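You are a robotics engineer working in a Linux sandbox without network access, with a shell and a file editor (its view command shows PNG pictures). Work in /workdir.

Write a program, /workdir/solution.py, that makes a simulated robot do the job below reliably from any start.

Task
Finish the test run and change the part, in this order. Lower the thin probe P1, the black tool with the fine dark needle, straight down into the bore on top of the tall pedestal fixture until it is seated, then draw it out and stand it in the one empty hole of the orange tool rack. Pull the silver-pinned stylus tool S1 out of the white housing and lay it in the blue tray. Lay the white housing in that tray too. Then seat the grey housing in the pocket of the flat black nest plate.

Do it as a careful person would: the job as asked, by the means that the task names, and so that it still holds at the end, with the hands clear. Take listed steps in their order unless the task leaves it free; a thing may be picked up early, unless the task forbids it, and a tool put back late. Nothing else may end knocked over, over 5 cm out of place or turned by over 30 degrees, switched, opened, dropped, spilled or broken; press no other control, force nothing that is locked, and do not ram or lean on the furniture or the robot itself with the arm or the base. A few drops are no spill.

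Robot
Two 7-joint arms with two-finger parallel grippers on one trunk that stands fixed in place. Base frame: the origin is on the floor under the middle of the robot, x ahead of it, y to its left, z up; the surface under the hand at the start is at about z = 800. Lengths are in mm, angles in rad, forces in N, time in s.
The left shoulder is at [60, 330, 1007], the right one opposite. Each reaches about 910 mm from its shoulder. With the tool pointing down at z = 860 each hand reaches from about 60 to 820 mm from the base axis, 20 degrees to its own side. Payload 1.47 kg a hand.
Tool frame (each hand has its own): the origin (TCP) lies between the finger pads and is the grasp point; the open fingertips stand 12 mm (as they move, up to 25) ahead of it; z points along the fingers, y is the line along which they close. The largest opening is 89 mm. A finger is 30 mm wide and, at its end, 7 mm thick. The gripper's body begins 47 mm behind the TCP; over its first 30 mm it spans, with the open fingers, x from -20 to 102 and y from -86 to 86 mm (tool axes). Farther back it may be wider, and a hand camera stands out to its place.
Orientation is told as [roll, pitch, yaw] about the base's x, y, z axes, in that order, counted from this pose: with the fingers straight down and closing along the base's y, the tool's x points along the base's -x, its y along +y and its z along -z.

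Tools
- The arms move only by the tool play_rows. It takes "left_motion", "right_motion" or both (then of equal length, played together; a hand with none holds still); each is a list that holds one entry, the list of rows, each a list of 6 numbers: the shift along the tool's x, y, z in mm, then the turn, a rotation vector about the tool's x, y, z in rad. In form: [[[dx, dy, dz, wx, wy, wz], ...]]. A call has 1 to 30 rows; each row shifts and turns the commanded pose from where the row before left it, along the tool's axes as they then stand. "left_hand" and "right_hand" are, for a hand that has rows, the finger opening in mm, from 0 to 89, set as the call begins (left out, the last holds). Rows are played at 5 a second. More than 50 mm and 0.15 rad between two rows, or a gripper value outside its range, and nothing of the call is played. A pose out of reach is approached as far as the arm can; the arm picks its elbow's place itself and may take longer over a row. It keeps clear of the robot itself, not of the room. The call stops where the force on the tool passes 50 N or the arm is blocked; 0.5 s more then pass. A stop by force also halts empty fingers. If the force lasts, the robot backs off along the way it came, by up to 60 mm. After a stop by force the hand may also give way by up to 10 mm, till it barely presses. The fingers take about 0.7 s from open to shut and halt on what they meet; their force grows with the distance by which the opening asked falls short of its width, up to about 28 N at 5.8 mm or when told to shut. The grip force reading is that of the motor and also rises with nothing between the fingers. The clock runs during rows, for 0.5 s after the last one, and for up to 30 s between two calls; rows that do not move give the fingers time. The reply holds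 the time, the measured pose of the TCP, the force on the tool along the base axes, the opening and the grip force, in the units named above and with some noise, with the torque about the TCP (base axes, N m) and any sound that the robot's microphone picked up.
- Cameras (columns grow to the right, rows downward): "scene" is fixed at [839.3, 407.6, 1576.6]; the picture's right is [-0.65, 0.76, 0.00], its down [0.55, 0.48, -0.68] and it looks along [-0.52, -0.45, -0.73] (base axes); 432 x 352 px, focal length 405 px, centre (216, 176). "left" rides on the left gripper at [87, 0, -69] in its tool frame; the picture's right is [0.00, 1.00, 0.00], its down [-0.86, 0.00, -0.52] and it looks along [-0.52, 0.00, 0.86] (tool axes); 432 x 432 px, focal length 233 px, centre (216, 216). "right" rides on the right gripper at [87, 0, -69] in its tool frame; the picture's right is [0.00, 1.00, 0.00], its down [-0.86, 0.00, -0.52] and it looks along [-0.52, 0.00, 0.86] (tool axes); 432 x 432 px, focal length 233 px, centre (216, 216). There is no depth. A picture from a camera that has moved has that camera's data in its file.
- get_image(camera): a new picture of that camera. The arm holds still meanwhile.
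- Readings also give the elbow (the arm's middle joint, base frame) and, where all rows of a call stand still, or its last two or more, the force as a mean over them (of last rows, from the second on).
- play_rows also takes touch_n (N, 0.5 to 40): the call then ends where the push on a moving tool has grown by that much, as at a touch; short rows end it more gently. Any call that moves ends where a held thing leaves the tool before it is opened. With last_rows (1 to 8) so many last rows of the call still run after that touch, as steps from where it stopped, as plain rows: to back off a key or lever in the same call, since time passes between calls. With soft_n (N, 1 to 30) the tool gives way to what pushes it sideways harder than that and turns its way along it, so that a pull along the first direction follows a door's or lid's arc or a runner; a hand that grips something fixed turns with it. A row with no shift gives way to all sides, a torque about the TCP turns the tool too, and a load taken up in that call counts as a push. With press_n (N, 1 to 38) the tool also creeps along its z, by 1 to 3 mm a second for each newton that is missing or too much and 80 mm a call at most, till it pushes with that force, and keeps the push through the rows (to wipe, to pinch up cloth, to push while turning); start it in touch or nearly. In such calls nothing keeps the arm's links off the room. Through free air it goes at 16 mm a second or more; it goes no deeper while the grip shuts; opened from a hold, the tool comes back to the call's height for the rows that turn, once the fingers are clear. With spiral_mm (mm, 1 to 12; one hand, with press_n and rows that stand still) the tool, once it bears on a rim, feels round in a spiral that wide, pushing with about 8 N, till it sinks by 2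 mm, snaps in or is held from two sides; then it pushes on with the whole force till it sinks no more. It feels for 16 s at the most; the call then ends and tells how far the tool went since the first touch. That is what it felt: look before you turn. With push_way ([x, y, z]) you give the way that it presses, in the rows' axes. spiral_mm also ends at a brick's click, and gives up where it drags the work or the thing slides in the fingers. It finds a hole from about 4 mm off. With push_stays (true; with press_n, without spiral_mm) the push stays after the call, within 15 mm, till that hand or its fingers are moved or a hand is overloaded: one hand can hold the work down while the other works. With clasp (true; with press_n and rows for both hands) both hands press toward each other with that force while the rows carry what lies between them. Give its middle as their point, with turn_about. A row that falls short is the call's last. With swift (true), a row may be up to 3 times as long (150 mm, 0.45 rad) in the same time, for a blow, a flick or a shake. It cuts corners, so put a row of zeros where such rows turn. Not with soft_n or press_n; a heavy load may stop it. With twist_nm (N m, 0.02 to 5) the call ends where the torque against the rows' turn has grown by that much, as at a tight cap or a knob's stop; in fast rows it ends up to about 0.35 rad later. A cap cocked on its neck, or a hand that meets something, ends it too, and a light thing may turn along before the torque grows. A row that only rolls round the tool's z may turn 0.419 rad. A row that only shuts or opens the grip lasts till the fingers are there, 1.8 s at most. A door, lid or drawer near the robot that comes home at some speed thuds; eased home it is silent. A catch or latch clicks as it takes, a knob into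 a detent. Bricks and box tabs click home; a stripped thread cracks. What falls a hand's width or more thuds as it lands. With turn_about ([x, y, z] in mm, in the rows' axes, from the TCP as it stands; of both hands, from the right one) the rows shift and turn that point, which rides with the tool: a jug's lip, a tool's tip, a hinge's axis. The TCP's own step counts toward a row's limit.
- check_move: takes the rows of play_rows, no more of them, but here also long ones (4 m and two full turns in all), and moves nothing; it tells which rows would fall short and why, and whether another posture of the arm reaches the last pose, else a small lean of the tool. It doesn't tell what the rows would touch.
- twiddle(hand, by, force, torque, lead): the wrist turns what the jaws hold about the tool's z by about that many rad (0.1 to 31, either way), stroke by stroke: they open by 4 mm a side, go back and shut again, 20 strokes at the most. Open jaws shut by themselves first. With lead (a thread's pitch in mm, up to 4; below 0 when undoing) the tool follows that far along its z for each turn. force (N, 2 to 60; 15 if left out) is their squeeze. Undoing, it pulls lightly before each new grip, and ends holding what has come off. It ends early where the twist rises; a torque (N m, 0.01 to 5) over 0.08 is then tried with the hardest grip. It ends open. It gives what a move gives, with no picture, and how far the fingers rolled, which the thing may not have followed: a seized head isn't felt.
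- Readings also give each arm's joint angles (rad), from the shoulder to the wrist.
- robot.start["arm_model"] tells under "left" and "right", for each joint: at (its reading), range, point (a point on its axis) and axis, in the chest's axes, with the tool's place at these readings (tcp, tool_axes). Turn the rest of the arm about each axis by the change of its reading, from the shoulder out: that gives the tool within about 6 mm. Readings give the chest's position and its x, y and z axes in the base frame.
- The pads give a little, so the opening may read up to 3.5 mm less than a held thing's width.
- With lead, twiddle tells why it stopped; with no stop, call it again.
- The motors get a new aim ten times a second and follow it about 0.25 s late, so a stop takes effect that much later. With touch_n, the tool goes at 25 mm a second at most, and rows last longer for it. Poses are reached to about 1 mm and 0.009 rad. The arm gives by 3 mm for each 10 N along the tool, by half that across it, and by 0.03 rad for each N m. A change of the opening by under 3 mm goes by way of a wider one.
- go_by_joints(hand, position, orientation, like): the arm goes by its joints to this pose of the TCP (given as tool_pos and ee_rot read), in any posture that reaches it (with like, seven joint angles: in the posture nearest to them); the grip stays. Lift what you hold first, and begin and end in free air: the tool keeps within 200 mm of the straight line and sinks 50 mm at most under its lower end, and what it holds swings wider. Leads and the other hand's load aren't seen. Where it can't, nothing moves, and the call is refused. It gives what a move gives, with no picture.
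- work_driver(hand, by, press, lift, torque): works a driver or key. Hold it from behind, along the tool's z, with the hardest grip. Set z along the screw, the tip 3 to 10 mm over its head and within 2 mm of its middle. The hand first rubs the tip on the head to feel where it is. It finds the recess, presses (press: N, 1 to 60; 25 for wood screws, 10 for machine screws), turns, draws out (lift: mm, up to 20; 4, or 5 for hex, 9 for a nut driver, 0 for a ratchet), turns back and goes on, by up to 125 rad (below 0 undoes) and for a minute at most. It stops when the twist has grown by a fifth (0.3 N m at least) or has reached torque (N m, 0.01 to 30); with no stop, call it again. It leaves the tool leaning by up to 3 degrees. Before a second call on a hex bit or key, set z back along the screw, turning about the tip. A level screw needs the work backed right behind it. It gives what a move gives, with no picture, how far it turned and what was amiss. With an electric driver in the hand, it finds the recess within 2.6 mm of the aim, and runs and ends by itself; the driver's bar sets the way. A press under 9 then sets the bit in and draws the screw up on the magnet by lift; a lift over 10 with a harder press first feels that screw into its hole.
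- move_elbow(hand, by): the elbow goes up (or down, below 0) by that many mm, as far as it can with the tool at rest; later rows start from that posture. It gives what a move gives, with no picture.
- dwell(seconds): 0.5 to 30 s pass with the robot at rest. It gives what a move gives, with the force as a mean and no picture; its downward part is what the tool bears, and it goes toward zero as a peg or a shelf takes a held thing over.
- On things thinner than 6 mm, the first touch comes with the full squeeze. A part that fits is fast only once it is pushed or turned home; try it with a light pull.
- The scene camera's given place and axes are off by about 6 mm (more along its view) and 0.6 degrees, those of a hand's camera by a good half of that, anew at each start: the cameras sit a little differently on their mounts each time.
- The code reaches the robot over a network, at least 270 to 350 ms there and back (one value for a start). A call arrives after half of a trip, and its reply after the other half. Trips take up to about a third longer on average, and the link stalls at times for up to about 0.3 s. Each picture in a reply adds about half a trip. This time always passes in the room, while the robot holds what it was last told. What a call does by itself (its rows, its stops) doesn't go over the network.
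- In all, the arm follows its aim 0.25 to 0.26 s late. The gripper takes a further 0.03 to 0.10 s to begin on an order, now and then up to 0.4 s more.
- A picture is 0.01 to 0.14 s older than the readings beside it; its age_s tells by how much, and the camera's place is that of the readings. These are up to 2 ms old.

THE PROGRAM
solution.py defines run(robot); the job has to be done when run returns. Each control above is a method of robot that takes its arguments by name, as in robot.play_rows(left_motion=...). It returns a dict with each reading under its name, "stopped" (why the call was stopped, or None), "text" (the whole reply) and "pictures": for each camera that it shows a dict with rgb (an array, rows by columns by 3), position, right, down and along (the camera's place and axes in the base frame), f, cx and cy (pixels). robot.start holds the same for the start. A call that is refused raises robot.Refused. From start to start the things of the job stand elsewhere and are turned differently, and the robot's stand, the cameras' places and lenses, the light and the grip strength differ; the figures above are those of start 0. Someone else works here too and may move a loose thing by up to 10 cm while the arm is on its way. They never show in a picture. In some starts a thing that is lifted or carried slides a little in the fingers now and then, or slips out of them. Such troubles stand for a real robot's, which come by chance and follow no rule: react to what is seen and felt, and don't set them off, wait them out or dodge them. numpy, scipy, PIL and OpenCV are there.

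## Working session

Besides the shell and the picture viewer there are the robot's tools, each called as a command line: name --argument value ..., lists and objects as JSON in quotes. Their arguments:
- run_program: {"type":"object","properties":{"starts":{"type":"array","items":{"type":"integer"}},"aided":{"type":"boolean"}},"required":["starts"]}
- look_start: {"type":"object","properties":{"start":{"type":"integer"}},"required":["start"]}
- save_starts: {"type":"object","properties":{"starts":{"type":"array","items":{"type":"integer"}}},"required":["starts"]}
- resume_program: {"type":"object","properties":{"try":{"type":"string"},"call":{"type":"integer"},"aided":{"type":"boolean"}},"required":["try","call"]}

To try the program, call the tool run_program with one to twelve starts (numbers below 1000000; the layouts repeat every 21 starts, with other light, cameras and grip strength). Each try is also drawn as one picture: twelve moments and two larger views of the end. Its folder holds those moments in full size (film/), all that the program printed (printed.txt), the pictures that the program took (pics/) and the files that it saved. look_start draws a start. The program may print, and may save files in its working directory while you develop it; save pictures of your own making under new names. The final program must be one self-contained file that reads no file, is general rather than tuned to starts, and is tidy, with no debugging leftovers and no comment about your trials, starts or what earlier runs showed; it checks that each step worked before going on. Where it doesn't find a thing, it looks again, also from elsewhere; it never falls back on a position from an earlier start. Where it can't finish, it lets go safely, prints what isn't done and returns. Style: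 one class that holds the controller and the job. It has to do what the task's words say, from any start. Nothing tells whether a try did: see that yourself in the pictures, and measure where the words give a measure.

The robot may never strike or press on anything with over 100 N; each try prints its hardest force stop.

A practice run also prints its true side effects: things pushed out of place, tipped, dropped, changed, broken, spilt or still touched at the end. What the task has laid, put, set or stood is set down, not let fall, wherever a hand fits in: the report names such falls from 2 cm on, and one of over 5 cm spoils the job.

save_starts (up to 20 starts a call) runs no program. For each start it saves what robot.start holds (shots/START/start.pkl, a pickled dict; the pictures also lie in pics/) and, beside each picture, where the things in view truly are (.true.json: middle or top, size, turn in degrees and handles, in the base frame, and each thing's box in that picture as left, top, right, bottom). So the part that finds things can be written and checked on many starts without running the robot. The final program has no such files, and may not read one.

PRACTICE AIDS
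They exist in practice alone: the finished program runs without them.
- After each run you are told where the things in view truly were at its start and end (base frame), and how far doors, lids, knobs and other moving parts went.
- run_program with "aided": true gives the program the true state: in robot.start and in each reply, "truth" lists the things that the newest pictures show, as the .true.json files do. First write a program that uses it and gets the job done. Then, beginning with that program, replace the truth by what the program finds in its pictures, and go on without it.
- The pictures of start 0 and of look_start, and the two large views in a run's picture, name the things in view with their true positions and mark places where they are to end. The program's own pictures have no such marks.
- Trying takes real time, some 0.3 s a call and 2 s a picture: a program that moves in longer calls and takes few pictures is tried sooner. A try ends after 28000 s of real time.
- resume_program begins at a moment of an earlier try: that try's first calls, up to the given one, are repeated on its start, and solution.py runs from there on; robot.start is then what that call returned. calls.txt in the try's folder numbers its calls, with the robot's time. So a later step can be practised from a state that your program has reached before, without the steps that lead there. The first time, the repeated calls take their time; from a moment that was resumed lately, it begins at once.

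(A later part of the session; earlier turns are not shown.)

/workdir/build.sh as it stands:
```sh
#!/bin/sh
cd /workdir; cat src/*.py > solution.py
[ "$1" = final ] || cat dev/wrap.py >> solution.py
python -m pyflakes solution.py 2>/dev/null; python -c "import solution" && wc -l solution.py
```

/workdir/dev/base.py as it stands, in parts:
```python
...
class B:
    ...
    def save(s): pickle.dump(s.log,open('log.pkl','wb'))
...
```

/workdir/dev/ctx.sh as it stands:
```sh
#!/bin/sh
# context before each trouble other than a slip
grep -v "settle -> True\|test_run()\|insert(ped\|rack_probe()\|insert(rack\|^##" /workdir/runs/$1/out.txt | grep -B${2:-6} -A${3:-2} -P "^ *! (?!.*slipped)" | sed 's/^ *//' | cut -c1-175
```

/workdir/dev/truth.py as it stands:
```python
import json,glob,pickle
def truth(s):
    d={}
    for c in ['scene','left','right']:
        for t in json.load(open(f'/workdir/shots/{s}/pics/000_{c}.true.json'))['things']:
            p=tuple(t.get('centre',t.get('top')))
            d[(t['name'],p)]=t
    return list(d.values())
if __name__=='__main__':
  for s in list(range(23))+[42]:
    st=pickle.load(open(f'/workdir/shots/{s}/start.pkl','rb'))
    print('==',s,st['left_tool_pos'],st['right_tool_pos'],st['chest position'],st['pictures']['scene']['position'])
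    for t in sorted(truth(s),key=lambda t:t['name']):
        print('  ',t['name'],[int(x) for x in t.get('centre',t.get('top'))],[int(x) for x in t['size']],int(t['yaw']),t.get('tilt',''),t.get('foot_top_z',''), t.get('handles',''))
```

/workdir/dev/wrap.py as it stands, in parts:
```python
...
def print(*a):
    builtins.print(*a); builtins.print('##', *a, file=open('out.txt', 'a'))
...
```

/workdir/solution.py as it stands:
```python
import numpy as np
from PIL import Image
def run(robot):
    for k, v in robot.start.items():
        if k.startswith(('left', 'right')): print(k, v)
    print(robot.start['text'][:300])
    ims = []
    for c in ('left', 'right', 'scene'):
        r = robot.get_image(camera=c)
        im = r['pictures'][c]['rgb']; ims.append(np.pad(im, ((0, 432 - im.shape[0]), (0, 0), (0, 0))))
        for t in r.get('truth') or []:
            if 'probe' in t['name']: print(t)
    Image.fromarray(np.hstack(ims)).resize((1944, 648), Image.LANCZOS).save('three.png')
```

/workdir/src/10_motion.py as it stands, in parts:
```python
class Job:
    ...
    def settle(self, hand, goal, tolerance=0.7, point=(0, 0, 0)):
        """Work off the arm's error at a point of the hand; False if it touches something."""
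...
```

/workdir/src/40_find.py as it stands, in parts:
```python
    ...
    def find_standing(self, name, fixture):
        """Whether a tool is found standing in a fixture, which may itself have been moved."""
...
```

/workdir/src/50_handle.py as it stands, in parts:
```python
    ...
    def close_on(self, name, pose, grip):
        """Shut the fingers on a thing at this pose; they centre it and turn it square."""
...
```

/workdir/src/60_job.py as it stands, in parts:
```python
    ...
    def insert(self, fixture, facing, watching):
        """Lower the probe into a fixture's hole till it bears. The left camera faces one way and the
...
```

```bash
cd /workdir && python - <<'EOF'
import sys
sys.path.insert(0,'dev'); from ed import sub
sub('''                self.settle("left", goal, 1)
            self.close_on("probe", goal @ HEAD_GRIP.grasp, HEAD_GRIP)
''','''                self.settle("left", goal, 1)
            if self.state["right_width"] < NECK / 2:
                raise RuntimeError("the probe has slid and hangs by its needle")
            self.close_on("probe", goal @ HEAD_GRIP.grasp, HEAD_GRIP)
''')
sub('''        raise RuntimeError(f"the {name} is not found")
''','''        if not any(self.find_standing(name, fixture) for fixture in SEATS.get(name, ())):
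            raise RuntimeError(f"the {name} is not found")
''')
EOF
./build.sh; cat dev/s.sh; cat dev/sum.py
```

```text
1387 solution.py
#!/bin/sh
cd /workdir/runs; n=${1:-$(ls | tail -1 | cut -c1-3)}
for d in ${n}_*; do echo "== $d $(tail -1 $d/out.txt 2>/dev/null)"; cut -c1-170 $d/printed.txt | uniq -c; done
from truth import *
for s in list(range(23))+[42]:
    st=pickle.load(open(f'/workdir/shots/{s}/start.pkl','rb'))
    T=truth(s)
    o=[]
    for t in sorted(T,key=lambda t:t['name']):
        n=t['name']
        p=[int(x) for x in t.get('centre',t.get('top'))]
        if n in('thin probe tool','pedestal fixture bore','nest plate pocket','parts tray') or 'hole' in n or (n=='reader housing' and p[2]<810):
            o.append(f"{n[:6]}{p[:2]}{int(t['yaw'])}/{t.get('tilt','')}")
    print(s,' '.join(o), st['pictures']['left']['f'],st['pictures']['right']['f'],st['pictures']['scene']['f'])
```

run_program --starts '[239,216,240,241,242,243,244,245,246,247,248,249]'

```text
start 239: the program ran to its end; ended at 491 s after 279 calls; force stops 0; side effects: none; picture: runs/050_start239/film.png
truly, at the start (base frame, mm): thin probe tool middle [597.0, 67.0, 810.0], turned -164.0 degrees; pedestal fixture bore top [647.0, 141.0, 850.0], turned -90.0 degrees; left tool rack hole top [400.0, 304.0, 804.0], turned -90.0 degrees; stylus tool middle [689.0, -44.0, 843.0], turned -84.0 degrees; blue parts tray top [400.0, -130.0, 803.0], turned -90.0 degrees; reader housing middle [684.0, -28.0, 814.0], turned -90.0 degrees; reader housing middle [421.0, 61.0, 807.0], turned -154.0 degrees; nest plate pocket top [684.0, -28.0, 807.0], turned -90.0 degrees; parts tray middle [400.0, -130.0, 807.0], turned -90.0 degrees; stylus tool middle [400.0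, 196.0, 838.0], turned -90.0 degrees; thick probe tool middle [400.0, 249.0, 837.0], turned -90.0 degrees; tool rack middle [400.0, 250.0, 820.0], turned -90.0 degrees; nest plate middle [684.0, -28.0, 805.0], turned -90.0 degrees; pedestal fixture middle [647.0, 141.0, 841.0], turned -90.0 degrees
truly, at the end (base frame, mm): thin probe tool middle [401.0, 304.0, 837.0], turned -45.0 degrees; pedestal fixture bore top [646.0, 141.0, 850.0], turned -90.0 degrees; left tool rack hole top [400.0, 304.0, 804.0], turned -90.0 degrees; stylus tool middle [401.0, -170.0, 814.0], turned 179.0 degrees; blue parts tray top [400.0, -130.0, 803.0], turned -90.0 degrees; reader housing middle [400.0, -91.0, 811.0], turned -90.0 degrees; reader housing middle [684.0, -26.0, 814.0], turned -90.0 degrees; nest plate pocket top [685.0, -27.0, 807.0], turned -90.0 degrees; memory card middle [268.0, -540.0, 820.0], turned -90.0 degrees; thick probe tool middle [400.0, 249.0, 837.0], turned -90.0 degrees; memory card middle [240.0, -540.0, 820.0], turned -90.0 degrees; memory card middle [212.0, -540.0, 820.0], turned -90.0 degrees; card stand middle [240.0, -540.0, 807.0], turned -90.0 degrees; tool rack middle [400.0, 250.0, 820.0], turned -90.0 degrees; stylus tool middle [400.0, 196.0, 838.0], turned -90.0 degrees; first block dowel pin middle [290.0, -650.0, 825.0], slid to 0.0 (shut 0.0, open 12.0)
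truly, parts that move: slotted core turns from 0 (shut) to 90 (open) degrees: 0 at the start, 0 to 0 on the way, 0 at the end; first block dowel pin slides from 0 (shut) to 12 (open) mm: 0 at the start, 0 to 0 on the way, 0 at the end
The job is done.

start 216: the program ran to its end; ended at 636 s after 347 calls; force stops 0; side effects: none; picture: runs/050_start216/film.png
truly, at the start (base frame, mm): thin probe tool middle [597.0, 17.0, 810.0], turned -164.0 degrees; pedestal fixture bore top [647.0, 91.0, 850.0], turned -90.0 degrees; left tool rack hole top [400.0, 254.0, 804.0], turned -90.0 degrees; stylus tool middle [689.0, -94.0, 843.0], turned -84.0 degrees; blue parts tray top [400.0, -180.0, 803.0], turned -90.0 degrees; reader housing middle [684.0, -78.0, 814.0], turned -90.0 degrees; reader housing middle [265.0, 218.0, 807.0], turned 46.0 degrees; nest plate pocket top [684.0, -78.0, 807.0], turned -90.0 degrees; stylus tool middle [400.0, 146.0, 838.0], turned -90.0 degrees; thick probe tool middle [400.0, 199.0, 837.0], turned -90.0 degrees; tool rack middle [400.0, 200.0, 820.0], turned -90.0 degrees; parts tray middle [400.0, -180.0, 807.0], turned -90.0 degrees; pedestal fixture middle [647.0, 91.0, 841.0], turned -90.0 degrees; key tool middle [700.0, 294.0, 850.0], turned -90.0 degrees; nest plate middle [684.0, -78.0, 805.0], turned -90.0 degrees
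truly, at the end (base frame, mm): thin probe tool middle [400.0, 254.0, 837.0], turned -45.0 degrees; pedestal fixture bore top [646.0, 91.0, 850.0], turned -90.0 degrees; left tool rack hole top [400.0, 254.0, 804.0], turned -90.0 degrees; stylus tool middle [400.0, -224.0, 814.0], turned -179.0 degrees; blue parts tray top [400.0, -180.0, 803.0], turned -90.0 degrees; reader housing middle [400.0, -143.0, 811.0], turned -90.0 degrees; reader housing middle [684.0, -78.0, 814.0], turned 90.0 degrees; nest plate pocket top [684.0, -77.0, 807.0], turned -90.0 degrees; memory card middle [268.0, -590.0, 820.0], turned -90.0 degrees; memory card middle [240.0, -590.0, 820.0], turned -90.0 degrees; thick probe tool middle [400.0, 199.0, 837.0], turned -90.0 degrees; memory card middle [212.0, -590.0, 820.0], turned -90.0 degrees; card stand middle [240.0, -590.0, 807.0], turned -90.0 degrees; tool rack middle [400.0, 200.0, 820.0], turned -90.0 degrees; stylus tool middle [400.0, 146.0, 838.0], turned -90.0 degrees; first block dowel pin middle [290.0, -700.0, 825.0], slid to 0.0 (shut 0.0, open 12.0)
truly, parts that move: slotted core turns from 0 (shut) to 90 (open) degrees: 0 at the start, 0 to 0 on the way, 0 at the end; first block dowel pin slides from 0 (shut) to 12 (open) mm: 0 at the start, 0 to 0 on the way, 0 at the end
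While seating probe P1 in the pedestal's bore: the probe is not in the right hand
While seating probe P1 in the pedestal's bore: the probe is not in the left hand
The job is done.

start 240: the program ran to its end; ended at 485 s after 283 calls; force stops 0; side effects: none; picture: runs/050_start240/film.png
truly, at the start (base frame, mm): thin probe tool middle [597.0, 17.0, 810.0], turned -164.0 degrees; pedestal fixture bore top [647.0, 91.0, 850.0], turned -90.0 degrees; left tool rack hole top [400.0, 254.0, 804.0], turned -90.0 degrees; stylus tool middle [689.0, -94.0, 843.0], turned -84.0 degrees; blue parts tray top [400.0, -180.0, 803.0], turned -90.0 degrees; reader housing middle [684.0, -78.0, 814.0], turned -90.0 degrees; reader housing middle [416.0, -22.0, 807.0], turned 87.0 degrees; nest plate pocket top [684.0, -78.0, 807.0], turned -90.0 degrees; stylus tool middle [400.0, 146.0, 838.0], turned -90.0 degrees; thick probe tool middle [400.0, 199.0, 837.0], turned -90.0 degrees; parts tray middle [400.0, -180.0, 807.0], turned -90.0 degrees; tool rack middle [400.0, 200.0, 820.0], turned -90.0 degrees; nest plate middle [684.0, -78.0, 805.0], turned -90.0 degrees; pedestal fixture middle [647.0, 91.0, 841.0], turned -90.0 degrees; key tool middle [700.0, 294.0, 850.0], turned -90.0 degrees
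truly, at the end (base frame, mm): thin probe tool middle [399.0, 255.0, 837.0], turned -45.0 degrees; pedestal fixture bore top [647.0, 91.0, 850.0], turned -90.0 degrees; left tool rack hole top [400.0, 254.0, 804.0], turned -90.0 degrees; stylus tool middle [400.0, -223.0, 814.0], turned 180.0 degrees; blue parts tray top [400.0, -180.0, 803.0], turned -90.0 degrees; reader housing middle [400.0, -143.0, 811.0], turned -90.0 degrees; reader housing middle [683.0, -78.0, 814.0], turned 90.0 degrees; nest plate pocket top [684.0, -78.0, 807.0], turned -90.0 degrees; memory card middle [268.0, -590.0, 820.0], turned -90.0 degrees; memory card middle [240.0, -590.0, 820.0], turned -90.0 degrees; thick probe tool middle [400.0, 199.0, 837.0], turned -90.0 degrees; memory card middle [212.0, -590.0, 820.0], turned -90.0 degrees; card stand middle [240.0, -590.0, 807.0], turned -90.0 degrees; tool rack middle [400.0, 200.0, 820.0], turned -90.0 degrees; stylus tool middle [400.0, 146.0, 838.0], turned -90.0 degrees; first block dowel pin middle [290.0, -700.0, 825.0], slid to 0.0 (shut 0.0, open 12.0)
truly, parts that move: slotted core turns from 0 (shut) to 90 (open) degrees: 0 at the start, 0 to 0 on the way, 0 at the end; first block dowel pin slides from 0 (shut) to 12 (open) mm: 0 at the start, 0 to 0 on the way, 0 at the end
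The job is done.

start 241: the program ran to its end; ended at 563 s after 338 calls; force stops 0; side effects: none; picture: runs/050_start241/film.png
truly, at the start (base frame, mm): thin probe tool middle [597.0, 17.0, 810.0], turned -164.0 degrees; pedestal fixture bore top [647.0, 91.0, 850.0], turned -90.0 degrees; left tool rack hole top [400.0, 254.0, 804.0], turned -90.0 degrees; stylus tool middle [689.0, -94.0, 843.0], turned -84.0 degrees; blue parts tray top [400.0, -180.0, 803.0], turned -90.0 degrees; reader housing middle [684.0, -78.0, 814.0], turned -90.0 degrees; reader housing middle [408.0, 48.0, 807.0], turned -83.0 degrees; nest plate pocket top [684.0, -78.0, 807.0], turned -90.0 degrees; stylus tool middle [400.0, 146.0, 838.0], turned -90.0 degrees; thick probe tool middle [400.0, 199.0, 837.0], turned -90.0 degrees; parts tray middle [400.0, -180.0, 807.0], turned -90.0 degrees; tool rack middle [400.0, 200.0, 820.0], turned -90.0 degrees; pedestal fixture middle [647.0, 91.0, 841.0], turned -90.0 degrees; nest plate middle [684.0, -78.0, 805.0], turned -90.0 degrees
truly, at the end (base frame, mm): thin probe tool middle [400.0, 254.0, 837.0], turned -45.0 degrees; pedestal fixture bore top [646.0, 90.0, 850.0], turned -90.0 degrees; left tool rack hole top [400.0, 254.0, 804.0], turned -90.0 degrees; stylus tool middle [401.0, -224.0, 814.0], turned -178.0 degrees; blue parts tray top [400.0, -180.0, 803.0], turned -90.0 degrees; reader housing middle [401.0, -142.0, 811.0], turned -90.0 degrees; reader housing middle [685.0, -78.0, 814.0], turned -90.0 degrees; nest plate pocket top [684.0, -77.0, 807.0], turned -90.0 degrees; memory card middle [268.0, -590.0, 820.0], turned -90.0 degrees; memory card middle [240.0, -590.0,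 820.0], turned -90.0 degrees; thick probe tool middle [400.0, 199.0, 837.0], turned -90.0 degrees; memory card middle [212.0, -590.0, 820.0], turned -90.0 degrees; card stand middle [240.0, -590.0, 807.0], turned -90.0 degrees; tool rack middle [400.0, 200.0, 820.0], turned -90.0 degrees; stylus tool middle [400.0, 146.0, 838.0], turned -90.0 degrees; first block dowel pin middle [290.0, -700.0, 825.0], slid to 0.0 (shut 0.0, open 12.0)
truly, parts that move: slotted core turns from 0 (shut) to 90 (open) degrees: 0 at the start, 0 to 0 on the way, 0 at the end; first block dowel pin slides from 0 (shut) to 12 (open) mm: 0 at the start, 0 to 0 on the way, 0 at the end
While laying the white housing in the tray: the white housing slipped out of the fingers
While laying the white housing in the tray: the white housing is not in the right hand
The job is done.

start 242: the program ran to its end; ended at 495 s after 270 calls; force stops 0; side effects: none; picture: runs/050_start242/film.png
truly, at the start (base frame, mm): thin probe tool middle [597.0, -33.0, 810.0], turned -164.0 degrees; pedestal fixture bore top [647.0, 41.0, 850.0], turned -90.0 degrees; left tool rack hole top [400.0, 204.0, 804.0], turned -90.0 degrees; stylus tool middle [689.0, -144.0, 843.0], turned -84.0 degrees; blue parts tray top [400.0, -230.0, 803.0], turned -90.0 degrees; reader housing middle [684.0, -128.0, 814.0], turned -90.0 degrees; reader housing middle [286.0, 35.0, 807.0], turned -115.0 degrees; nest plate pocket top [684.0, -128.0, 807.0], turned -90.0 degrees; stylus tool middle [400.0, 96.0, 838.0], turned -90.0 degrees; thick probe tool middle [400.0, 149.0, 837.0], turned -90.0 degrees; tool rack middle [400.0, 150.0, 820.0], turned -90.0 degrees; parts tray middle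 [400.0, -230.0, 807.0], turned -90.0 degrees; pedestal fixture middle [647.0, 41.0, 841.0], turned -90.0 degrees; nest plate middle [684.0, -128.0, 805.0], turned -90.0 degrees; key tool middle [700.0, 244.0, 850.0], turned -90.0 degrees
truly, at the end (base frame, mm): thin probe tool middle [400.0, 205.0, 837.0], turned -45.0 degrees; pedestal fixture bore top [646.0, 42.0, 850.0], turned -90.0 degrees; left tool rack hole top [400.0, 204.0, 804.0], turned -90.0 degrees; stylus tool middle [401.0, -273.0, 814.0], turned 180.0 degrees; blue parts tray top [400.0, -230.0, 803.0], turned -90.0 degrees; reader housing middle [400.0, -192.0, 811.0], turned -90.0 degrees; reader housing middle [684.0, -127.0, 814.0], turned -90.0 degrees; nest plate pocket top [684.0, -128.0, 807.0], turned -90.0 degrees; memory card middle [268.0, -640.0, 820.0], turned -90.0 degrees; parts tray middle [400.0, -230.0, 807.0], turned -90.0 degrees; memory card middle [240.0, -640.0, 820.0], turned -90.0 degrees; memory card middle [212.0, -640.0, 820.0], turned -90.0 degrees; card stand middle [240.0, -640.0, 807.0], turned -90.0 degrees; thick probe tool middle [400.0, 149.0, 837.0], turned -90.0 degrees; hex peg middle [410.0, 715.0, 834.0], turned -90.0 degrees; check weight middle [260.0, 710.0, 835.0], turned -90.0 degrees
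truly, parts that move: slotted core turns from 0 (shut) to 90 (open) degrees: 0 at the start, 0 to 0 on the way, 0 at the end; scale power key slides from 0 (shut) to 1 (open) mm: -0 at the start, -0 to -0 on the way, -0 at the end
The job is done.

start 243: the program ran to its end; ended at 507 s after 283 calls; force stops 0; side effects: none; picture: runs/050_start243/film.png
truly, at the start (base frame, mm): thin probe tool middle [597.0, -33.0, 810.0], turned -164.0 degrees; pedestal fixture bore top [647.0, 41.0, 850.0], turned -90.0 degrees; left tool rack hole top [400.0, 204.0, 804.0], turned -90.0 degrees; stylus tool middle [689.0, -144.0, 843.0], turned -84.0 degrees; blue parts tray top [400.0, -230.0, 803.0], turned -90.0 degrees; reader housing middle [684.0, -128.0, 814.0], turned -90.0 degrees; reader housing middle [274.0, 26.0, 807.0], turned 15.0 degrees; nest plate pocket top [684.0, -128.0, 807.0], turned -90.0 degrees; stylus tool middle [400.0, 96.0, 838.0], turned -90.0 degrees; thick probe tool middle [400.0, 149.0, 837.0], turned -90.0 degrees; parts tray middle [400.0, -230.0, 807.0], turned -90.0 degrees; tool rack middle [400.0, 150.0, 820.0], turned -90.0 degrees; nest plate middle [684.0, -128.0, 805.0], turned -90.0 degrees; pedestal fixture middle [647.0, 41.0, 841.0], turned -90.0 degrees
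truly, at the end (base frame, mm): thin probe tool middle [400.0, 204.0, 837.0], turned -45.0 degrees; pedestal fixture bore top [646.0, 41.0, 850.0], turned -90.0 degrees; left tool rack hole top [400.0, 204.0, 804.0], turned -90.0 degrees; stylus tool middle [399.0, -187.0, 814.0], turned 0.0 degrees; blue parts tray top [400.0, -230.0, 803.0], turned -90.0 degrees; reader housing middle [400.0, -269.0, 811.0], turned -90.0 degrees; reader housing middle [681.0, -127.0, 814.0], turned 89.0 degrees; nest plate pocket top [682.0, -127.0, 807.0], turned -90.0 degrees; memory card middle [268.0, -640.0, 820.0], turned -90.0 degrees; parts tray middle [400.0, -230.0, 807.0], turned -90.0 degrees; memory card middle [240.0, -640.0, 820.0], turned -90.0 degrees; memory card middle [212.0, -640.0, 820.0], turned -90.0 degrees; card stand middle [240.0, -640.0, 807.0], turned -90.0 degrees; thick probe tool middle [400.0, 149.0, 837.0], turned -90.0 degrees; tool rack middle [400.0, 150.0, 820.0], turned -90.0 degrees; stylus tool middle [400.0, 96.0, 838.0], turned -90.0 degrees
truly, parts that move: slotted core turns from 0 (shut) to 90 (open) degrees: 0 at the start, 0 to 0 on the way, 0 at the end
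The job is done.

start 244: the program ran to its end; ended at 548 s after 308 calls; force stops 0; side effects: none; picture: runs/050_start244/film.png
truly, at the start (base frame, mm): thin probe tool middle [597.0, 67.0, 810.0], turned -164.0 degrees; pedestal fixture bore top [647.0, 141.0, 850.0], turned -90.0 degrees; left tool rack hole top [400.0, 304.0, 804.0], turned -90.0 degrees; stylus tool middle [689.0, -44.0, 843.0], turned -84.0 degrees; blue parts tray top [400.0, -130.0, 803.0], turned -90.0 degrees; reader housing middle [684.0, -28.0, 814.0], turned -90.0 degrees; reader housing middle [374.0, 101.0, 807.0], turned -33.0 degrees; nest plate pocket top [684.0, -28.0, 807.0], turned -90.0 degrees; parts tray middle [400.0, -130.0, 807.0], turned -90.0 degrees; stylus tool middle [400.0, 196.0, 838.0], turned -90.0 degrees; thick probe tool middle [400.0, 249.0, 837.0], turned -90.0 degrees; tool rack middle [400.0, 250.0, 820.0], turned -90.0 degrees; nest plate middle [684.0, -28.0, 805.0], turned -90.0 degrees; pedestal fixture middle [647.0, 141.0, 841.0], turned -90.0 degrees
truly, at the end (base frame, mm): thin probe tool middle [400.0, 304.0, 837.0], turned -45.0 degrees; pedestal fixture bore top [647.0, 142.0, 850.0], turned -90.0 degrees; left tool rack hole top [400.0, 304.0, 804.0], turned -90.0 degrees; stylus tool middle [400.0, -174.0, 814.0], turned -179.0 degrees; blue parts tray top [400.0, -130.0, 803.0], turned -90.0 degrees; reader housing middle [401.0, -94.0, 811.0], turned -91.0 degrees; reader housing middle [685.0, -27.0, 814.0], turned -90.0 degrees; nest plate pocket top [684.0, -27.0, 807.0], turned -90.0 degrees; thick probe tool middle [400.0, 249.0, 837.0], turned -90.0 degrees; memory card middle [268.0, -540.0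, 820.0], turned -90.0 degrees; memory card middle [240.0, -540.0, 820.0], turned -90.0 degrees; memory card middle [212.0, -540.0, 820.0], turned -90.0 degrees; card stand middle [240.0, -540.0, 807.0], turned -90.0 degrees; tool rack middle [400.0, 250.0, 820.0], turned -90.0 degrees; stylus tool middle [400.0, 196.0, 838.0], turned -90.0 degrees; first block dowel pin middle [290.0, -650.0, 825.0], slid to 0.0 (shut 0.0, open 12.0)
truly, parts that move: slotted core turns from 0 (shut) to 90 (open) degrees: 0 at the start, 0 to 0 on the way, 0 at the end; first block dowel pin slides from 0 (shut) to 12 (open) mm: 0 at the start, 0 to 0 on the way, 0 at the end
While seating probe P1 in the pedestal's bore: the probe is not in the right hand
The job is done.

start 245: the program ran to its end; ended at 721 s after 399 calls; force stops 0; side effects: none; picture: runs/050_start245/film.png
truly, at the start (base frame, mm): thin probe tool middle [597.0, -33.0, 810.0], turned -164.0 degrees; pedestal fixture bore top [647.0, 41.0, 850.0], turned -90.0 degrees; left tool rack hole top [400.0, 204.0, 804.0], turned -90.0 degrees; stylus tool middle [689.0, -144.0, 843.0], turned -84.0 degrees; blue parts tray top [400.0, -230.0, 803.0], turned -90.0 degrees; reader housing middle [684.0, -128.0, 814.0], turned -90.0 degrees; reader housing middle [233.0, 85.0, 807.0], turned -70.0 degrees; nest plate pocket top [684.0, -128.0, 807.0], turned -90.0 degrees; thick probe tool middle [400.0, 149.0, 837.0], turned -90.0 degrees; stylus tool middle [400.0, 96.0, 838.0], turned -90.0 degrees; tool rack middle [400.0, 150.0, 820.0], turned -90.0 degrees; parts tray middle [400.0, -230.0, 807.0], turned -90.0 degrees; pedestal fixture middle [647.0, 41.0, 841.0], turned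 -90.0 degrees; key tool middle [700.0, 244.0, 850.0], turned -90.0 degrees
truly, at the end (base frame, mm): thin probe tool middle [400.0, 204.0, 837.0], turned 135.0 degrees; pedestal fixture bore top [646.0, 41.0, 850.0], turned -90.0 degrees; left tool rack hole top [399.0, 204.0, 804.0], turned -90.0 degrees; stylus tool middle [400.0, -274.0, 814.0], turned -180.0 degrees; blue parts tray top [400.0, -230.0, 803.0], turned -90.0 degrees; reader housing middle [399.0, -194.0, 811.0], turned -90.0 degrees; reader housing middle [681.0, -128.0, 814.0], turned -90.0 degrees; nest plate pocket top [682.0, -128.0, 807.0], turned -90.0 degrees; memory card middle [268.0, -640.0, 820.0], turned -90.0 degrees; parts tray middle [400.0, -230.0, 807.0], turned -90.0 degrees; memory card middle [240.0, -640.0, 820.0], turned -90.0 degrees; memory card middle [212.0, -640.0, 820.0], turned -90.0 degrees; card stand middle [240.0, -640.0, 807.0], turned -90.0 degrees; thick probe tool middle [400.0, 149.0, 837.0], turned -90.0 degrees; hex peg middle [410.0, 715.0, 834.0], turned -90.0 degrees; check weight middle [260.0, 710.0, 835.0], turned -90.0 degrees
truly, parts that move: slotted core turns from 0 (shut) to 90 (open) degrees: 0 at the start, 0 to 0 on the way, 0 at the end; scale power key slides from 0 (shut) to 1 (open) mm: -0 at the start, -0 to -0 on the way, -0 at the end
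While seating probe P1 in the pedestal's bore: the probe slipped out of the fingers
While seating probe P1 in the pedestal's bore: the probe slipped out of the fingers
While standing P1 in the rack: the probe slipped out of the fingers
While seating the grey housing in the nest plate: the grey housing slipped out of the fingers
The job is done.

start 246: the program ran to its end; ended at 496 s after 278 calls; force stops 0; side effects: none; picture: runs/050_start246/film.png
truly, at the start (base frame, mm): thin probe tool middle [597.0, 67.0, 810.0], turned -164.0 degrees; pedestal fixture bore top [647.0, 141.0, 850.0], turned -90.0 degrees; left tool rack hole top [400.0, 304.0, 804.0], turned -90.0 degrees; stylus tool middle [689.0, -44.0, 843.0], turned -84.0 degrees; blue parts tray top [400.0, -130.0, 803.0], turned -90.0 degrees; reader housing middle [684.0, -28.0, 814.0], turned -90.0 degrees; reader housing middle [272.0, 131.0, 807.0], turned -143.0 degrees; nest plate pocket top [684.0, -28.0, 807.0], turned -90.0 degrees; stylus tool middle [400.0, 196.0, 838.0], turned -90.0 degrees; thick probe tool middle [400.0, 249.0, 837.0], turned -90.0 degrees; tool rack middle [400.0, 250.0, 820.0], turned -90.0 degrees; parts tray middle [400.0, -130.0, 807.0], turned -90.0 degrees; pedestal fixture middle [647.0, 141.0, 841.0], turned -90.0 degrees; key tool middle [700.0, 344.0, 850.0], turned -90.0 degrees; rotary fixture middle [700.0, 334.0, 820.0], turned -90.0 degrees; nest plate middle [684.0, -28.0, 805.0], turned -90.0 degrees
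truly, at the end (base frame, mm): thin probe tool middle [400.0, 304.0, 837.0], turned -45.0 degrees; pedestal fixture bore top [647.0, 141.0, 850.0], turned -90.0 degrees; left tool rack hole top [400.0, 304.0, 804.0], turned -90.0 degrees; stylus tool middle [399.0, -173.0, 814.0], turned -178.0 degrees; blue parts tray top [400.0, -130.0, 803.0], turned -90.0 degrees; reader housing middle [399.0, -93.0, 811.0], turned -90.0 degrees; reader housing middle [683.0, -28.0, 814.0], turned -90.0 degrees; nest plate pocket top [684.0, -28.0, 807.0], turned -90.0 degrees; memory card middle [268.0, -540.0, 820.0], turned -90.0 degrees; thick probe tool middle [400.0, 249.0, 837.0], turned -90.0 degrees; memory card middle [240.0, -540.0, 820.0], turned -90.0 degrees; memory card middle [212.0, -540.0, 820.0], turned -90.0 degrees; card stand middle [240.0, -540.0, 807.0], turned -90.0 degrees; tool rack middle [400.0, 250.0, 820.0], turned -90.0 degrees; stylus tool middle [400.0, 196.0, 838.0], turned -90.0 degrees; first block dowel pin middle [290.0, -650.0, 825.0], slid to 0.0 (shut 0.0, open 12.0)
truly, parts that move: slotted core turns from 0 (shut) to 90 (open) degrees: 0 at the start, 0 to 0 on the way, 0 at the end; first block dowel pin slides from 0 (shut) to 12 (open) mm: 0 at the start, 0 to 0 on the way, 0 at the end
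The job is done.

start 247: the program ran to its end; ended at 700 s after 398 calls; force stops 0; side effects: none; picture: runs/050_start247/film.png
truly, at the start (base frame, mm): thin probe tool middle [597.0, -33.0, 810.0], turned -164.0 degrees; pedestal fixture bore top [647.0, 41.0, 850.0], turned -90.0 degrees; left tool rack hole top [400.0, 204.0, 804.0], turned -90.0 degrees; stylus tool middle [689.0, -144.0, 843.0], turned -84.0 degrees; blue parts tray top [400.0, -230.0, 803.0], turned -90.0 degrees; reader housing middle [684.0, -128.0, 814.0], turned -90.0 degrees; reader housing middle [296.0, 140.0, 807.0], turned 23.0 degrees; nest plate pocket top [684.0, -128.0, 807.0], turned -90.0 degrees; stylus tool middle [400.0, 96.0, 838.0], turned -90.0 degrees; thick probe tool middle [400.0, 149.0, 837.0], turned -90.0 degrees; tool rack middle [400.0, 150.0, 820.0], turned -90.0 degrees; parts tray middle [400.0, -230.0, 807.0], turned -90.0 degrees; pedestal fixture middle [647.0, 41.0, 841.0], turned -90.0 degrees; key tool middle [700.0, 244.0, 850.0], turned -90.0 degrees
truly, at the end (base frame, mm): thin probe tool middle [399.0, 204.0, 837.0], turned 135.0 degrees; pedestal fixture bore top [646.0, 42.0, 850.0], turned -90.0 degrees; left tool rack hole top [400.0, 204.0, 804.0], turned -90.0 degrees; stylus tool middle [399.0, -272.0, 814.0], turned -179.0 degrees; blue parts tray top [400.0, -230.0, 803.0], turned -90.0 degrees; reader housing middle [399.0, -193.0, 811.0], turned -90.0 degrees; reader housing middle [683.0, -128.0, 814.0], turned 90.0 degrees; nest plate pocket top [684.0, -128.0, 807.0], turned -90.0 degrees; memory card middle [268.0, -640.0, 820.0], turned -90.0 degrees; parts tray middle [400.0, -230.0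, 807.0], turned -90.0 degrees; memory card middle [240.0, -640.0, 820.0], turned -90.0 degrees; memory card middle [212.0, -640.0, 820.0], turned -90.0 degrees; card stand middle [240.0, -640.0, 807.0], turned -90.0 degrees; thick probe tool middle [400.0, 149.0, 837.0], turned -90.0 degrees; hex peg middle [410.0, 715.0, 834.0], turned -90.0 degrees; check weight middle [260.0, 710.0, 835.0], turned -90.0 degrees
truly, parts that move: slotted core turns from 0 (shut) to 90 (open) degrees: 0 at the start, 0 to 0 on the way, 0 at the end
While seating probe P1 in the pedestal's bore: the probe slipped out of the fingers
While seating probe P1 in the pedestal's bore: the probe slipped out of the fingers
While laying stylus S1 in the tray: the stylus slipped out of the fingers
The job is done.

start 248: the program ran to its end; ended at 620 s after 362 calls; force stops 0; side effects: none; picture: runs/050_start248/film.png
truly, at the start (base frame, mm): thin probe tool middle [597.0, 17.0, 810.0], turned -164.0 degrees; pedestal fixture bore top [647.0, 91.0, 850.0], turned -90.0 degrees; left tool rack hole top [400.0, 254.0, 804.0], turned -90.0 degrees; stylus tool middle [689.0, -94.0, 843.0], turned -84.0 degrees; blue parts tray top [400.0, -180.0, 803.0], turned -90.0 degrees; reader housing middle [684.0, -78.0, 814.0], turned -90.0 degrees; reader housing middle [207.0, 109.0, 807.0], turned -129.0 degrees; nest plate pocket top [684.0, -78.0, 807.0], turned -90.0 degrees; stylus tool middle [400.0, 146.0, 838.0], turned -90.0 degrees; thick probe tool middle [400.0, 199.0, 837.0], turned -90.0 degrees; parts tray middle [400.0, -180.0, 807.0], turned -90.0 degrees; tool rack middle [400.0, 200.0, 820.0], turned -90.0 degrees; pedestal fixture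 middle [647.0, 91.0, 841.0], turned -90.0 degrees; nest plate middle [684.0, -78.0, 805.0], turned -90.0 degrees; key tool middle [700.0, 294.0, 850.0], turned -90.0 degrees
truly, at the end (base frame, mm): thin probe tool middle [401.0, 255.0, 837.0], turned 135.0 degrees; pedestal fixture bore top [646.0, 91.0, 850.0], turned -90.0 degrees; left tool rack hole top [400.0, 254.0, 804.0], turned -90.0 degrees; stylus tool middle [400.0, -224.0, 814.0], turned 180.0 degrees; blue parts tray top [400.0, -180.0, 803.0], turned -90.0 degrees; reader housing middle [400.0, -143.0, 811.0], turned -90.0 degrees; reader housing middle [684.0, -78.0, 814.0], turned -90.0 degrees; nest plate pocket top [684.0, -77.0, 807.0], turned -90.0 degrees; memory card middle [268.0, -590.0, 820.0], turned -90.0 degrees; memory card middle [240.0, -590.0, 820.0], turned -90.0 degrees; thick probe tool middle [400.0, 199.0, 837.0], turned -90.0 degrees; memory card middle [212.0, -590.0, 820.0], turned -90.0 degrees; card stand middle [240.0, -590.0, 807.0], turned -90.0 degrees; tool rack middle [400.0, 200.0, 820.0], turned -90.0 degrees; stylus tool middle [400.0, 146.0, 838.0], turned -90.0 degrees; first block dowel pin middle [290.0, -700.0, 825.0], slid to 0.0 (shut 0.0, open 12.0)
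truly, parts that move: slotted core turns from 0 (shut) to 90 (open) degrees: 0 at the start, 0 to 0 on the way, 0 at the end; first block dowel pin slides from 0 (shut) to 12 (open) mm: 0 at the start, 0 to 0 on the way, 0 at the end
While standing P1 in the rack: the probe slipped out of the fingers
While seating the grey housing in the nest plate: the grey housing slipped out of the fingers
The job is done.

start 249: the program ran to its end; ended at 490 s after 283 calls; force stops 0; side effects: none; picture: runs/050_start249/film.png
truly, at the start (base frame, mm): thin probe tool middle [597.0, 67.0, 810.0], turned -164.0 degrees; pedestal fixture bore top [647.0, 141.0, 850.0], turned -90.0 degrees; left tool rack hole top [400.0, 304.0, 804.0], turned -90.0 degrees; stylus tool middle [689.0, -44.0, 843.0], turned -84.0 degrees; blue parts tray top [400.0, -130.0, 803.0], turned -90.0 degrees; reader housing middle [684.0, -28.0, 814.0], turned -90.0 degrees; reader housing middle [198.0, 93.0, 807.0], turned 32.0 degrees; nest plate pocket top [684.0, -28.0, 807.0], turned -90.0 degrees; parts tray middle [400.0, -130.0, 807.0], turned -90.0 degrees; stylus tool middle [400.0, 196.0, 838.0], turned -90.0 degrees; thick probe tool middle [400.0, 249.0, 837.0], turned -90.0 degrees; tool rack middle [400.0, 250.0, 820.0], turned -90.0 degrees; nest plate middle [684.0, -28.0, 805.0], turned -90.0 degrees; pedestal fixture middle [647.0, 141.0, 841.0], turned -90.0 degrees
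truly, at the end (base frame, mm): thin probe tool middle [399.0, 304.0, 837.0], turned -45.0 degrees; pedestal fixture bore top [646.0, 141.0, 850.0], turned -90.0 degrees; left tool rack hole top [400.0, 304.0, 804.0], turned -90.0 degrees; stylus tool middle [401.0, -175.0, 814.0], turned 179.0 degrees; blue parts tray top [402.0, -131.0, 803.0], turned -90.0 degrees; reader housing middle [399.0, -95.0, 811.0], turned -90.0 degrees; reader housing middle [687.0, -28.0, 814.0], turned 91.0 degrees; nest plate pocket top [686.0, -29.0, 807.0], turned -90.0 degrees; memory card middle [268.0, -540.0, 820.0], turned -90.0 degrees; thick probe tool middle [400.0, 249.0, 837.0], turned -90.0 degrees; memory card middle [240.0, -540.0, 820.0], turned -90.0 degrees; memory card middle [212.0, -540.0, 820.0], turned -90.0 degrees; card stand middle [240.0, -540.0, 807.0], turned -90.0 degrees; tool rack middle [400.0, 250.0, 820.0], turned -90.0 degrees; stylus tool middle [400.0, 196.0, 838.0], turned -90.0 degrees; first block dowel pin middle [290.0, -650.0, 825.0], slid to 0.0 (shut 0.0, open 12.0)
truly, parts that move: slotted core turns from 0 (shut) to 90 (open) degrees: 0 at the start, 0 to 0 on the way, 0 at the end; first block dowel pin slides from 0 (shut) to 12 (open) mm: 0 at the start, 0 to 0 on the way, 0 at the end
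The job is done.
```

```bash
cd /workdir && for r in 216 241 244; do echo "=== $r"; dev/ctx.sh 050_start$r 6 6; done
```

```text
=== 216
120 candidates(key fixture [view0 view1]) -> [[0.92 <703.3 285.1 800.0|x90.1 z0 t180.0> view2] [0.57 <402.2 -237.1 803.5|x-0.3 z0 t180.0> view1]] 
120 candidates(grey housing [view0 view1]) -> [[1.00 <264.3 218.2 800.0|x45.8 z0 t180.0> view2] [0.69 <413.8 -135.5 803.5|x89.8 z0 t180.0> view1]] 
120 candidates(probe [view0 view1]) -> [[0.89 <602.3 -5.6 810.0|x106.3 z106 t90.0> view3]] 
120 pick(probe)
144 confirm(probe view17) -> True 0.84 <602.8 -4.4 810.0|x106.2 z106 t90.0>
154 sink -> True err [0.1 0.1 1.4] F [-0.5, -0.3, -0.4] low 803.36
! close_on the probe is not in the right hand w 0.0 88.9
158 pick(probe)
164 confirm(probe view18) -> False 0.00 <602.8 -4.4 810.0|x106.2 z106 t90.0>
168 confirm(probe view19) -> False 0.00 <602.8 -4.4 810.0|x106.2 z106 t90.0>
168 find(probe)
175 candidates(probe [view20]) -> [[0.85 <546.5 62.2 810.0|x97.2 z97 t90.0> view20]] 
182 candidates(probe [view21]) -> [[0.75 <546.9 62.4 810.0|x97.8 z98 t90.0> view21]] 
195 confirm(probe view22) -> True 0.87 <546.9 62.8 810.0|x97.6 z98 t90.0>
205 sink -> True err [0.1 0.9 1.9] F [0.8, -1.0, 0.1] low 803.76
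208 close_on(probe right <543.1 90.2 826.7|x97.3 z-60 t0.4>) -> None w 13.2 f 28.2 G <-27.6 0.0 16.9|x-0.0 z-0 t89.6>
210 pick -> right 
210 hand_over()
! close_on the probe is not in the left hand w 12.7 26.1
237 put_aside(right)
237 put(right)
259 line -> False err [-0.1 -0.3  4.9] 0.1 F [-0.8, -0.2, 0.3]
259 sink -> False err [-0.  -0.7 13. ] F [-0.8, -0.2, 0.3] low 815.10
262 pick(probe)
267 confirm(probe view23) -> True 0.85 <500.4 -12.4 810.0|x89.8 z90 t90.0>
=== 241
383 confirm(nest view34) -> True 1.00 <684.0 -78.2 800.0|x89.9 z0 t180.0>
386 confirm(white housing view35) -> True 1.00 <604.4 -99.1 800.0|x106.4 z0 t180.0>
386 lay_white_housing()
386 pick(white housing)
391 confirm(white housing view36) -> True 1.00 <604.3 -99.4 800.0|x106.2 z0 t180.0>
400 sink -> True err [-0.2 -0.1  2.1] F [-0.7, -0.3, 0.2] low 809.64
! close_on the white housing is not in the right hand w 0.1 42.2
406 lay_white_housing()
406 pick(white housing)
410 confirm(white housing view37) -> False 0.00 <604.3 -99.4 800.0|x106.2 z0 t180.0>
414 confirm(white housing view38) -> False 0.00 <604.3 -99.4 800.0|x106.2 z0 t180.0>
414 find(white housing)
420 candidates(white housing [view39]) -> [[1.00 <516.0 -123.7 800.0|x106.5 z0 t180.0> view39]] 
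=== 244
118 candidates(key fixture [view0 view1]) -> [[0.87 <698.4 332.2 800.0|x89.9 z0 t180.0> view3] [0.60 <873.6 513.7 800.0|x83.5 z0 t180.0> view3]] 
118 candidates(grey housing [view0 view1]) -> [[1.00 <373.7 101.2 800.0|x147.6 z0 t180.0> view0] [0.65 <413.9 -176.8 803.5|x90.1 z0 t180.0> view1]] 
118 candidates(probe [view0 view1]) -> [[0.92 <602.5 45.3 810.0|x102.0 z105 t90.0> view2] [0.53 <734.8 -485.3 809.0|x12.1 z0 t180.0> view1]] 
118 pick(probe)
142 confirm(probe view17) -> True 0.88 <603.7 44.6 810.0|x103.0 z106 t90.0>
151 sink -> True err [-0.2  0.2  3.3] F [-0.2, -0.2, -0.3] low 805.20
! close_on the probe is not in the right hand w 0.1 88.9
158 pick(probe)
162 confirm(probe view18) -> False 0.00 <603.7 44.6 810.0|x103.0 z106 t90.0>
166 confirm(probe view19) -> False 0.00 <603.7 44.6 810.0|x103.0 z106 t90.0>
166 find(probe)
173 candidates(probe [view20]) -> [[0.74 <514.4 44.7 810.0|x104.6 z105 t90.0> view20]] 
181 candidates(probe [view21]) -> [[0.82 <514.9 44.6 810.0|x105.1 z104 t90.0> view21]] 
```

```bash
cd /workdir && grep -n -E " (2[0-3][0-9])\.[0-9]" runs/050_start216/calls.txt | cut -d: -f2 | tr '\n' ';'; cp solution.py dev/last_dev.py; cat > solution.py <<'EOF'
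import numpy as np
from PIL import Image
def run(robot):
    for k, v in robot.start.items():
        if k.startswith(('left_t', 'right_t', 'left_w', 'right_w', 'left_c', 'right_c')): print(k, v)
    ims = []
    for c in ('left', 'right', 'scene'):
        r = robot.get_image(camera=c)
        im = r['pictures'][c]['rgb']; ims.append(np.pad(im, ((0, 432 - im.shape[0]), (0, 0), (0, 0))))
    for t in r.get('truth') or []:
        if 'thin probe' in t['name']: print(t)
    Image.fromarray(np.hstack(ims)).save('three.png')
EOF
```

```text
107 200.8 s play_rows;108 202.7 s play_rows;109 204.7 s play_rows;110 206.0 s play_rows;111 207.2 s play_rows;112 208.5 s play_rows;113 210.1 s play_rows;114 210.7 s check_move;115 217.2 s play_rows;116 218.6 s play_rows;117 220.5 s play_rows;118 222.8 s go_by_joints;119 225.1 s play_rows;120 226.8 s play_rows;121 228.0 s play_rows;122 231.2 s play_rows;123 232.2 s play_rows;124 233.8 s play_rows;125 235.1 s play_rows;126 237.2 s play_rows;127 238.7 s play_rows;
```

resume_program --try "050_start216" --call 121 --aided true

```text
start 216: the program ran to its end; ended at 230 s after 3 calls; force stops 0; side effects: probe is still touched; picture: runs/051_start216/film.png
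truly, at the start (base frame, mm): thin probe tool middle [597.0, 17.0, 810.0], turned -164.0 degrees; pedestal fixture bore top [647.0, 91.0, 850.0], turned -90.0 degrees; left tool rack hole top [400.0, 254.0, 804.0], turned -90.0 degrees; stylus tool middle [689.0, -94.0, 843.0], turned -84.0 degrees; blue parts tray top [400.0, -180.0, 803.0], turned -90.0 degrees; reader housing middle [684.0, -78.0, 814.0], turned -90.0 degrees; reader housing middle [265.0, 218.0, 807.0], turned 46.0 degrees; nest plate pocket top [684.0, -78.0, 807.0], turned -90.0 degrees; stylus tool middle [400.0, 146.0, 838.0], turned -90.0 degrees; thick probe tool middle [400.0, 199.0, 837.0], turned -90.0 degrees; tool rack middle [400.0, 200.0, 820.0], turned -90.0 degrees; parts tray middle [400.0, -180.0, 807.0], turned -90.0 degrees; pedestal fixture middle [647.0, 91.0, 841.0], turned -90.0 degrees; key tool middle [700.0, 294.0, 850.0], turned -90.0 degrees; nest plate middle [684.0, -78.0, 805.0], turned -90.0 degrees
truly, at the end (base frame, mm): thin probe tool middle [546.0, -115.0, 847.0], turned 20.0 degrees; pedestal fixture bore top [647.0, 91.0, 850.0], turned -90.0 degrees; left tool rack hole top [400.0, 254.0, 804.0], turned -90.0 degrees; stylus tool middle [689.0, -94.0, 843.0], turned -84.0 degrees; blue parts tray top [400.0, -180.0, 803.0], turned -90.0 degrees; reader housing middle [684.0, -78.0, 814.0], turned -90.0 degrees; reader housing middle [265.0, 218.0, 807.0], turned 46.0 degrees; nest plate pocket top [684.0, -78.0, 807.0], turned -90.0 degrees; nest plate middle [684.0, -78.0, 805.0], turned -90.0 degrees; parts tray middle [400.0, -180.0, 807.0], turned -90.0 degrees; pedestal fixture middle [647.0, 91.0, 841.0], turned -90.0 degrees; stylus tool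 middle [400.0, 146.0, 838.0], turned -90.0 degrees; thick probe tool middle [400.0, 199.0, 837.0], turned -90.0 degrees; tool rack middle [400.0, 200.0, 820.0], turned -90.0 degrees; rotary fixture middle [700.0, 284.0, 820.0], turned -90.0 degrees; key tool middle [700.0, 294.0, 850.0], turned -90.0 degrees
left_tool_pos [535.7, -59.3, 883.0]
left_contact_force [-0.4, 0.1, 0.2]
left_width 56.1
right_tool_pos [551.0, -130.3, 853.4]
right_contact_force [1.1, 0.4, -0.7]
right_width 12.6
{'name': 'thin probe tool', 'centre': [546.0, -115.0, 847.0], 'size': [41.0, 20.0, 64.0], 'yaw': 20.0, 'tilt': 95, 'foot_top_z': [834.0, 860.0]}
```

```bash
cd /workdir && ./build.sh final && awk 'length>120' solution.py; grep -n "open(\|pickle\|truth\|print(" solution.py; tail -5 solution.py; cp solution.py dev/final_candidate.py; md5sum solution.py
```

```text
1311 solution.py
1288:                print(f"While {title}: {trouble}")
1307:        print("Not done: " + "; ".join(title for title, _ in steps) if steps else "The job is done.")
        print("Not done: " + "; ".join(title for title, _ in steps) if steps else "The job is done.")


def run(robot):
    Job(robot).run()
38a447ee4cb864c8e13d38649bc944df  solution.py
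```

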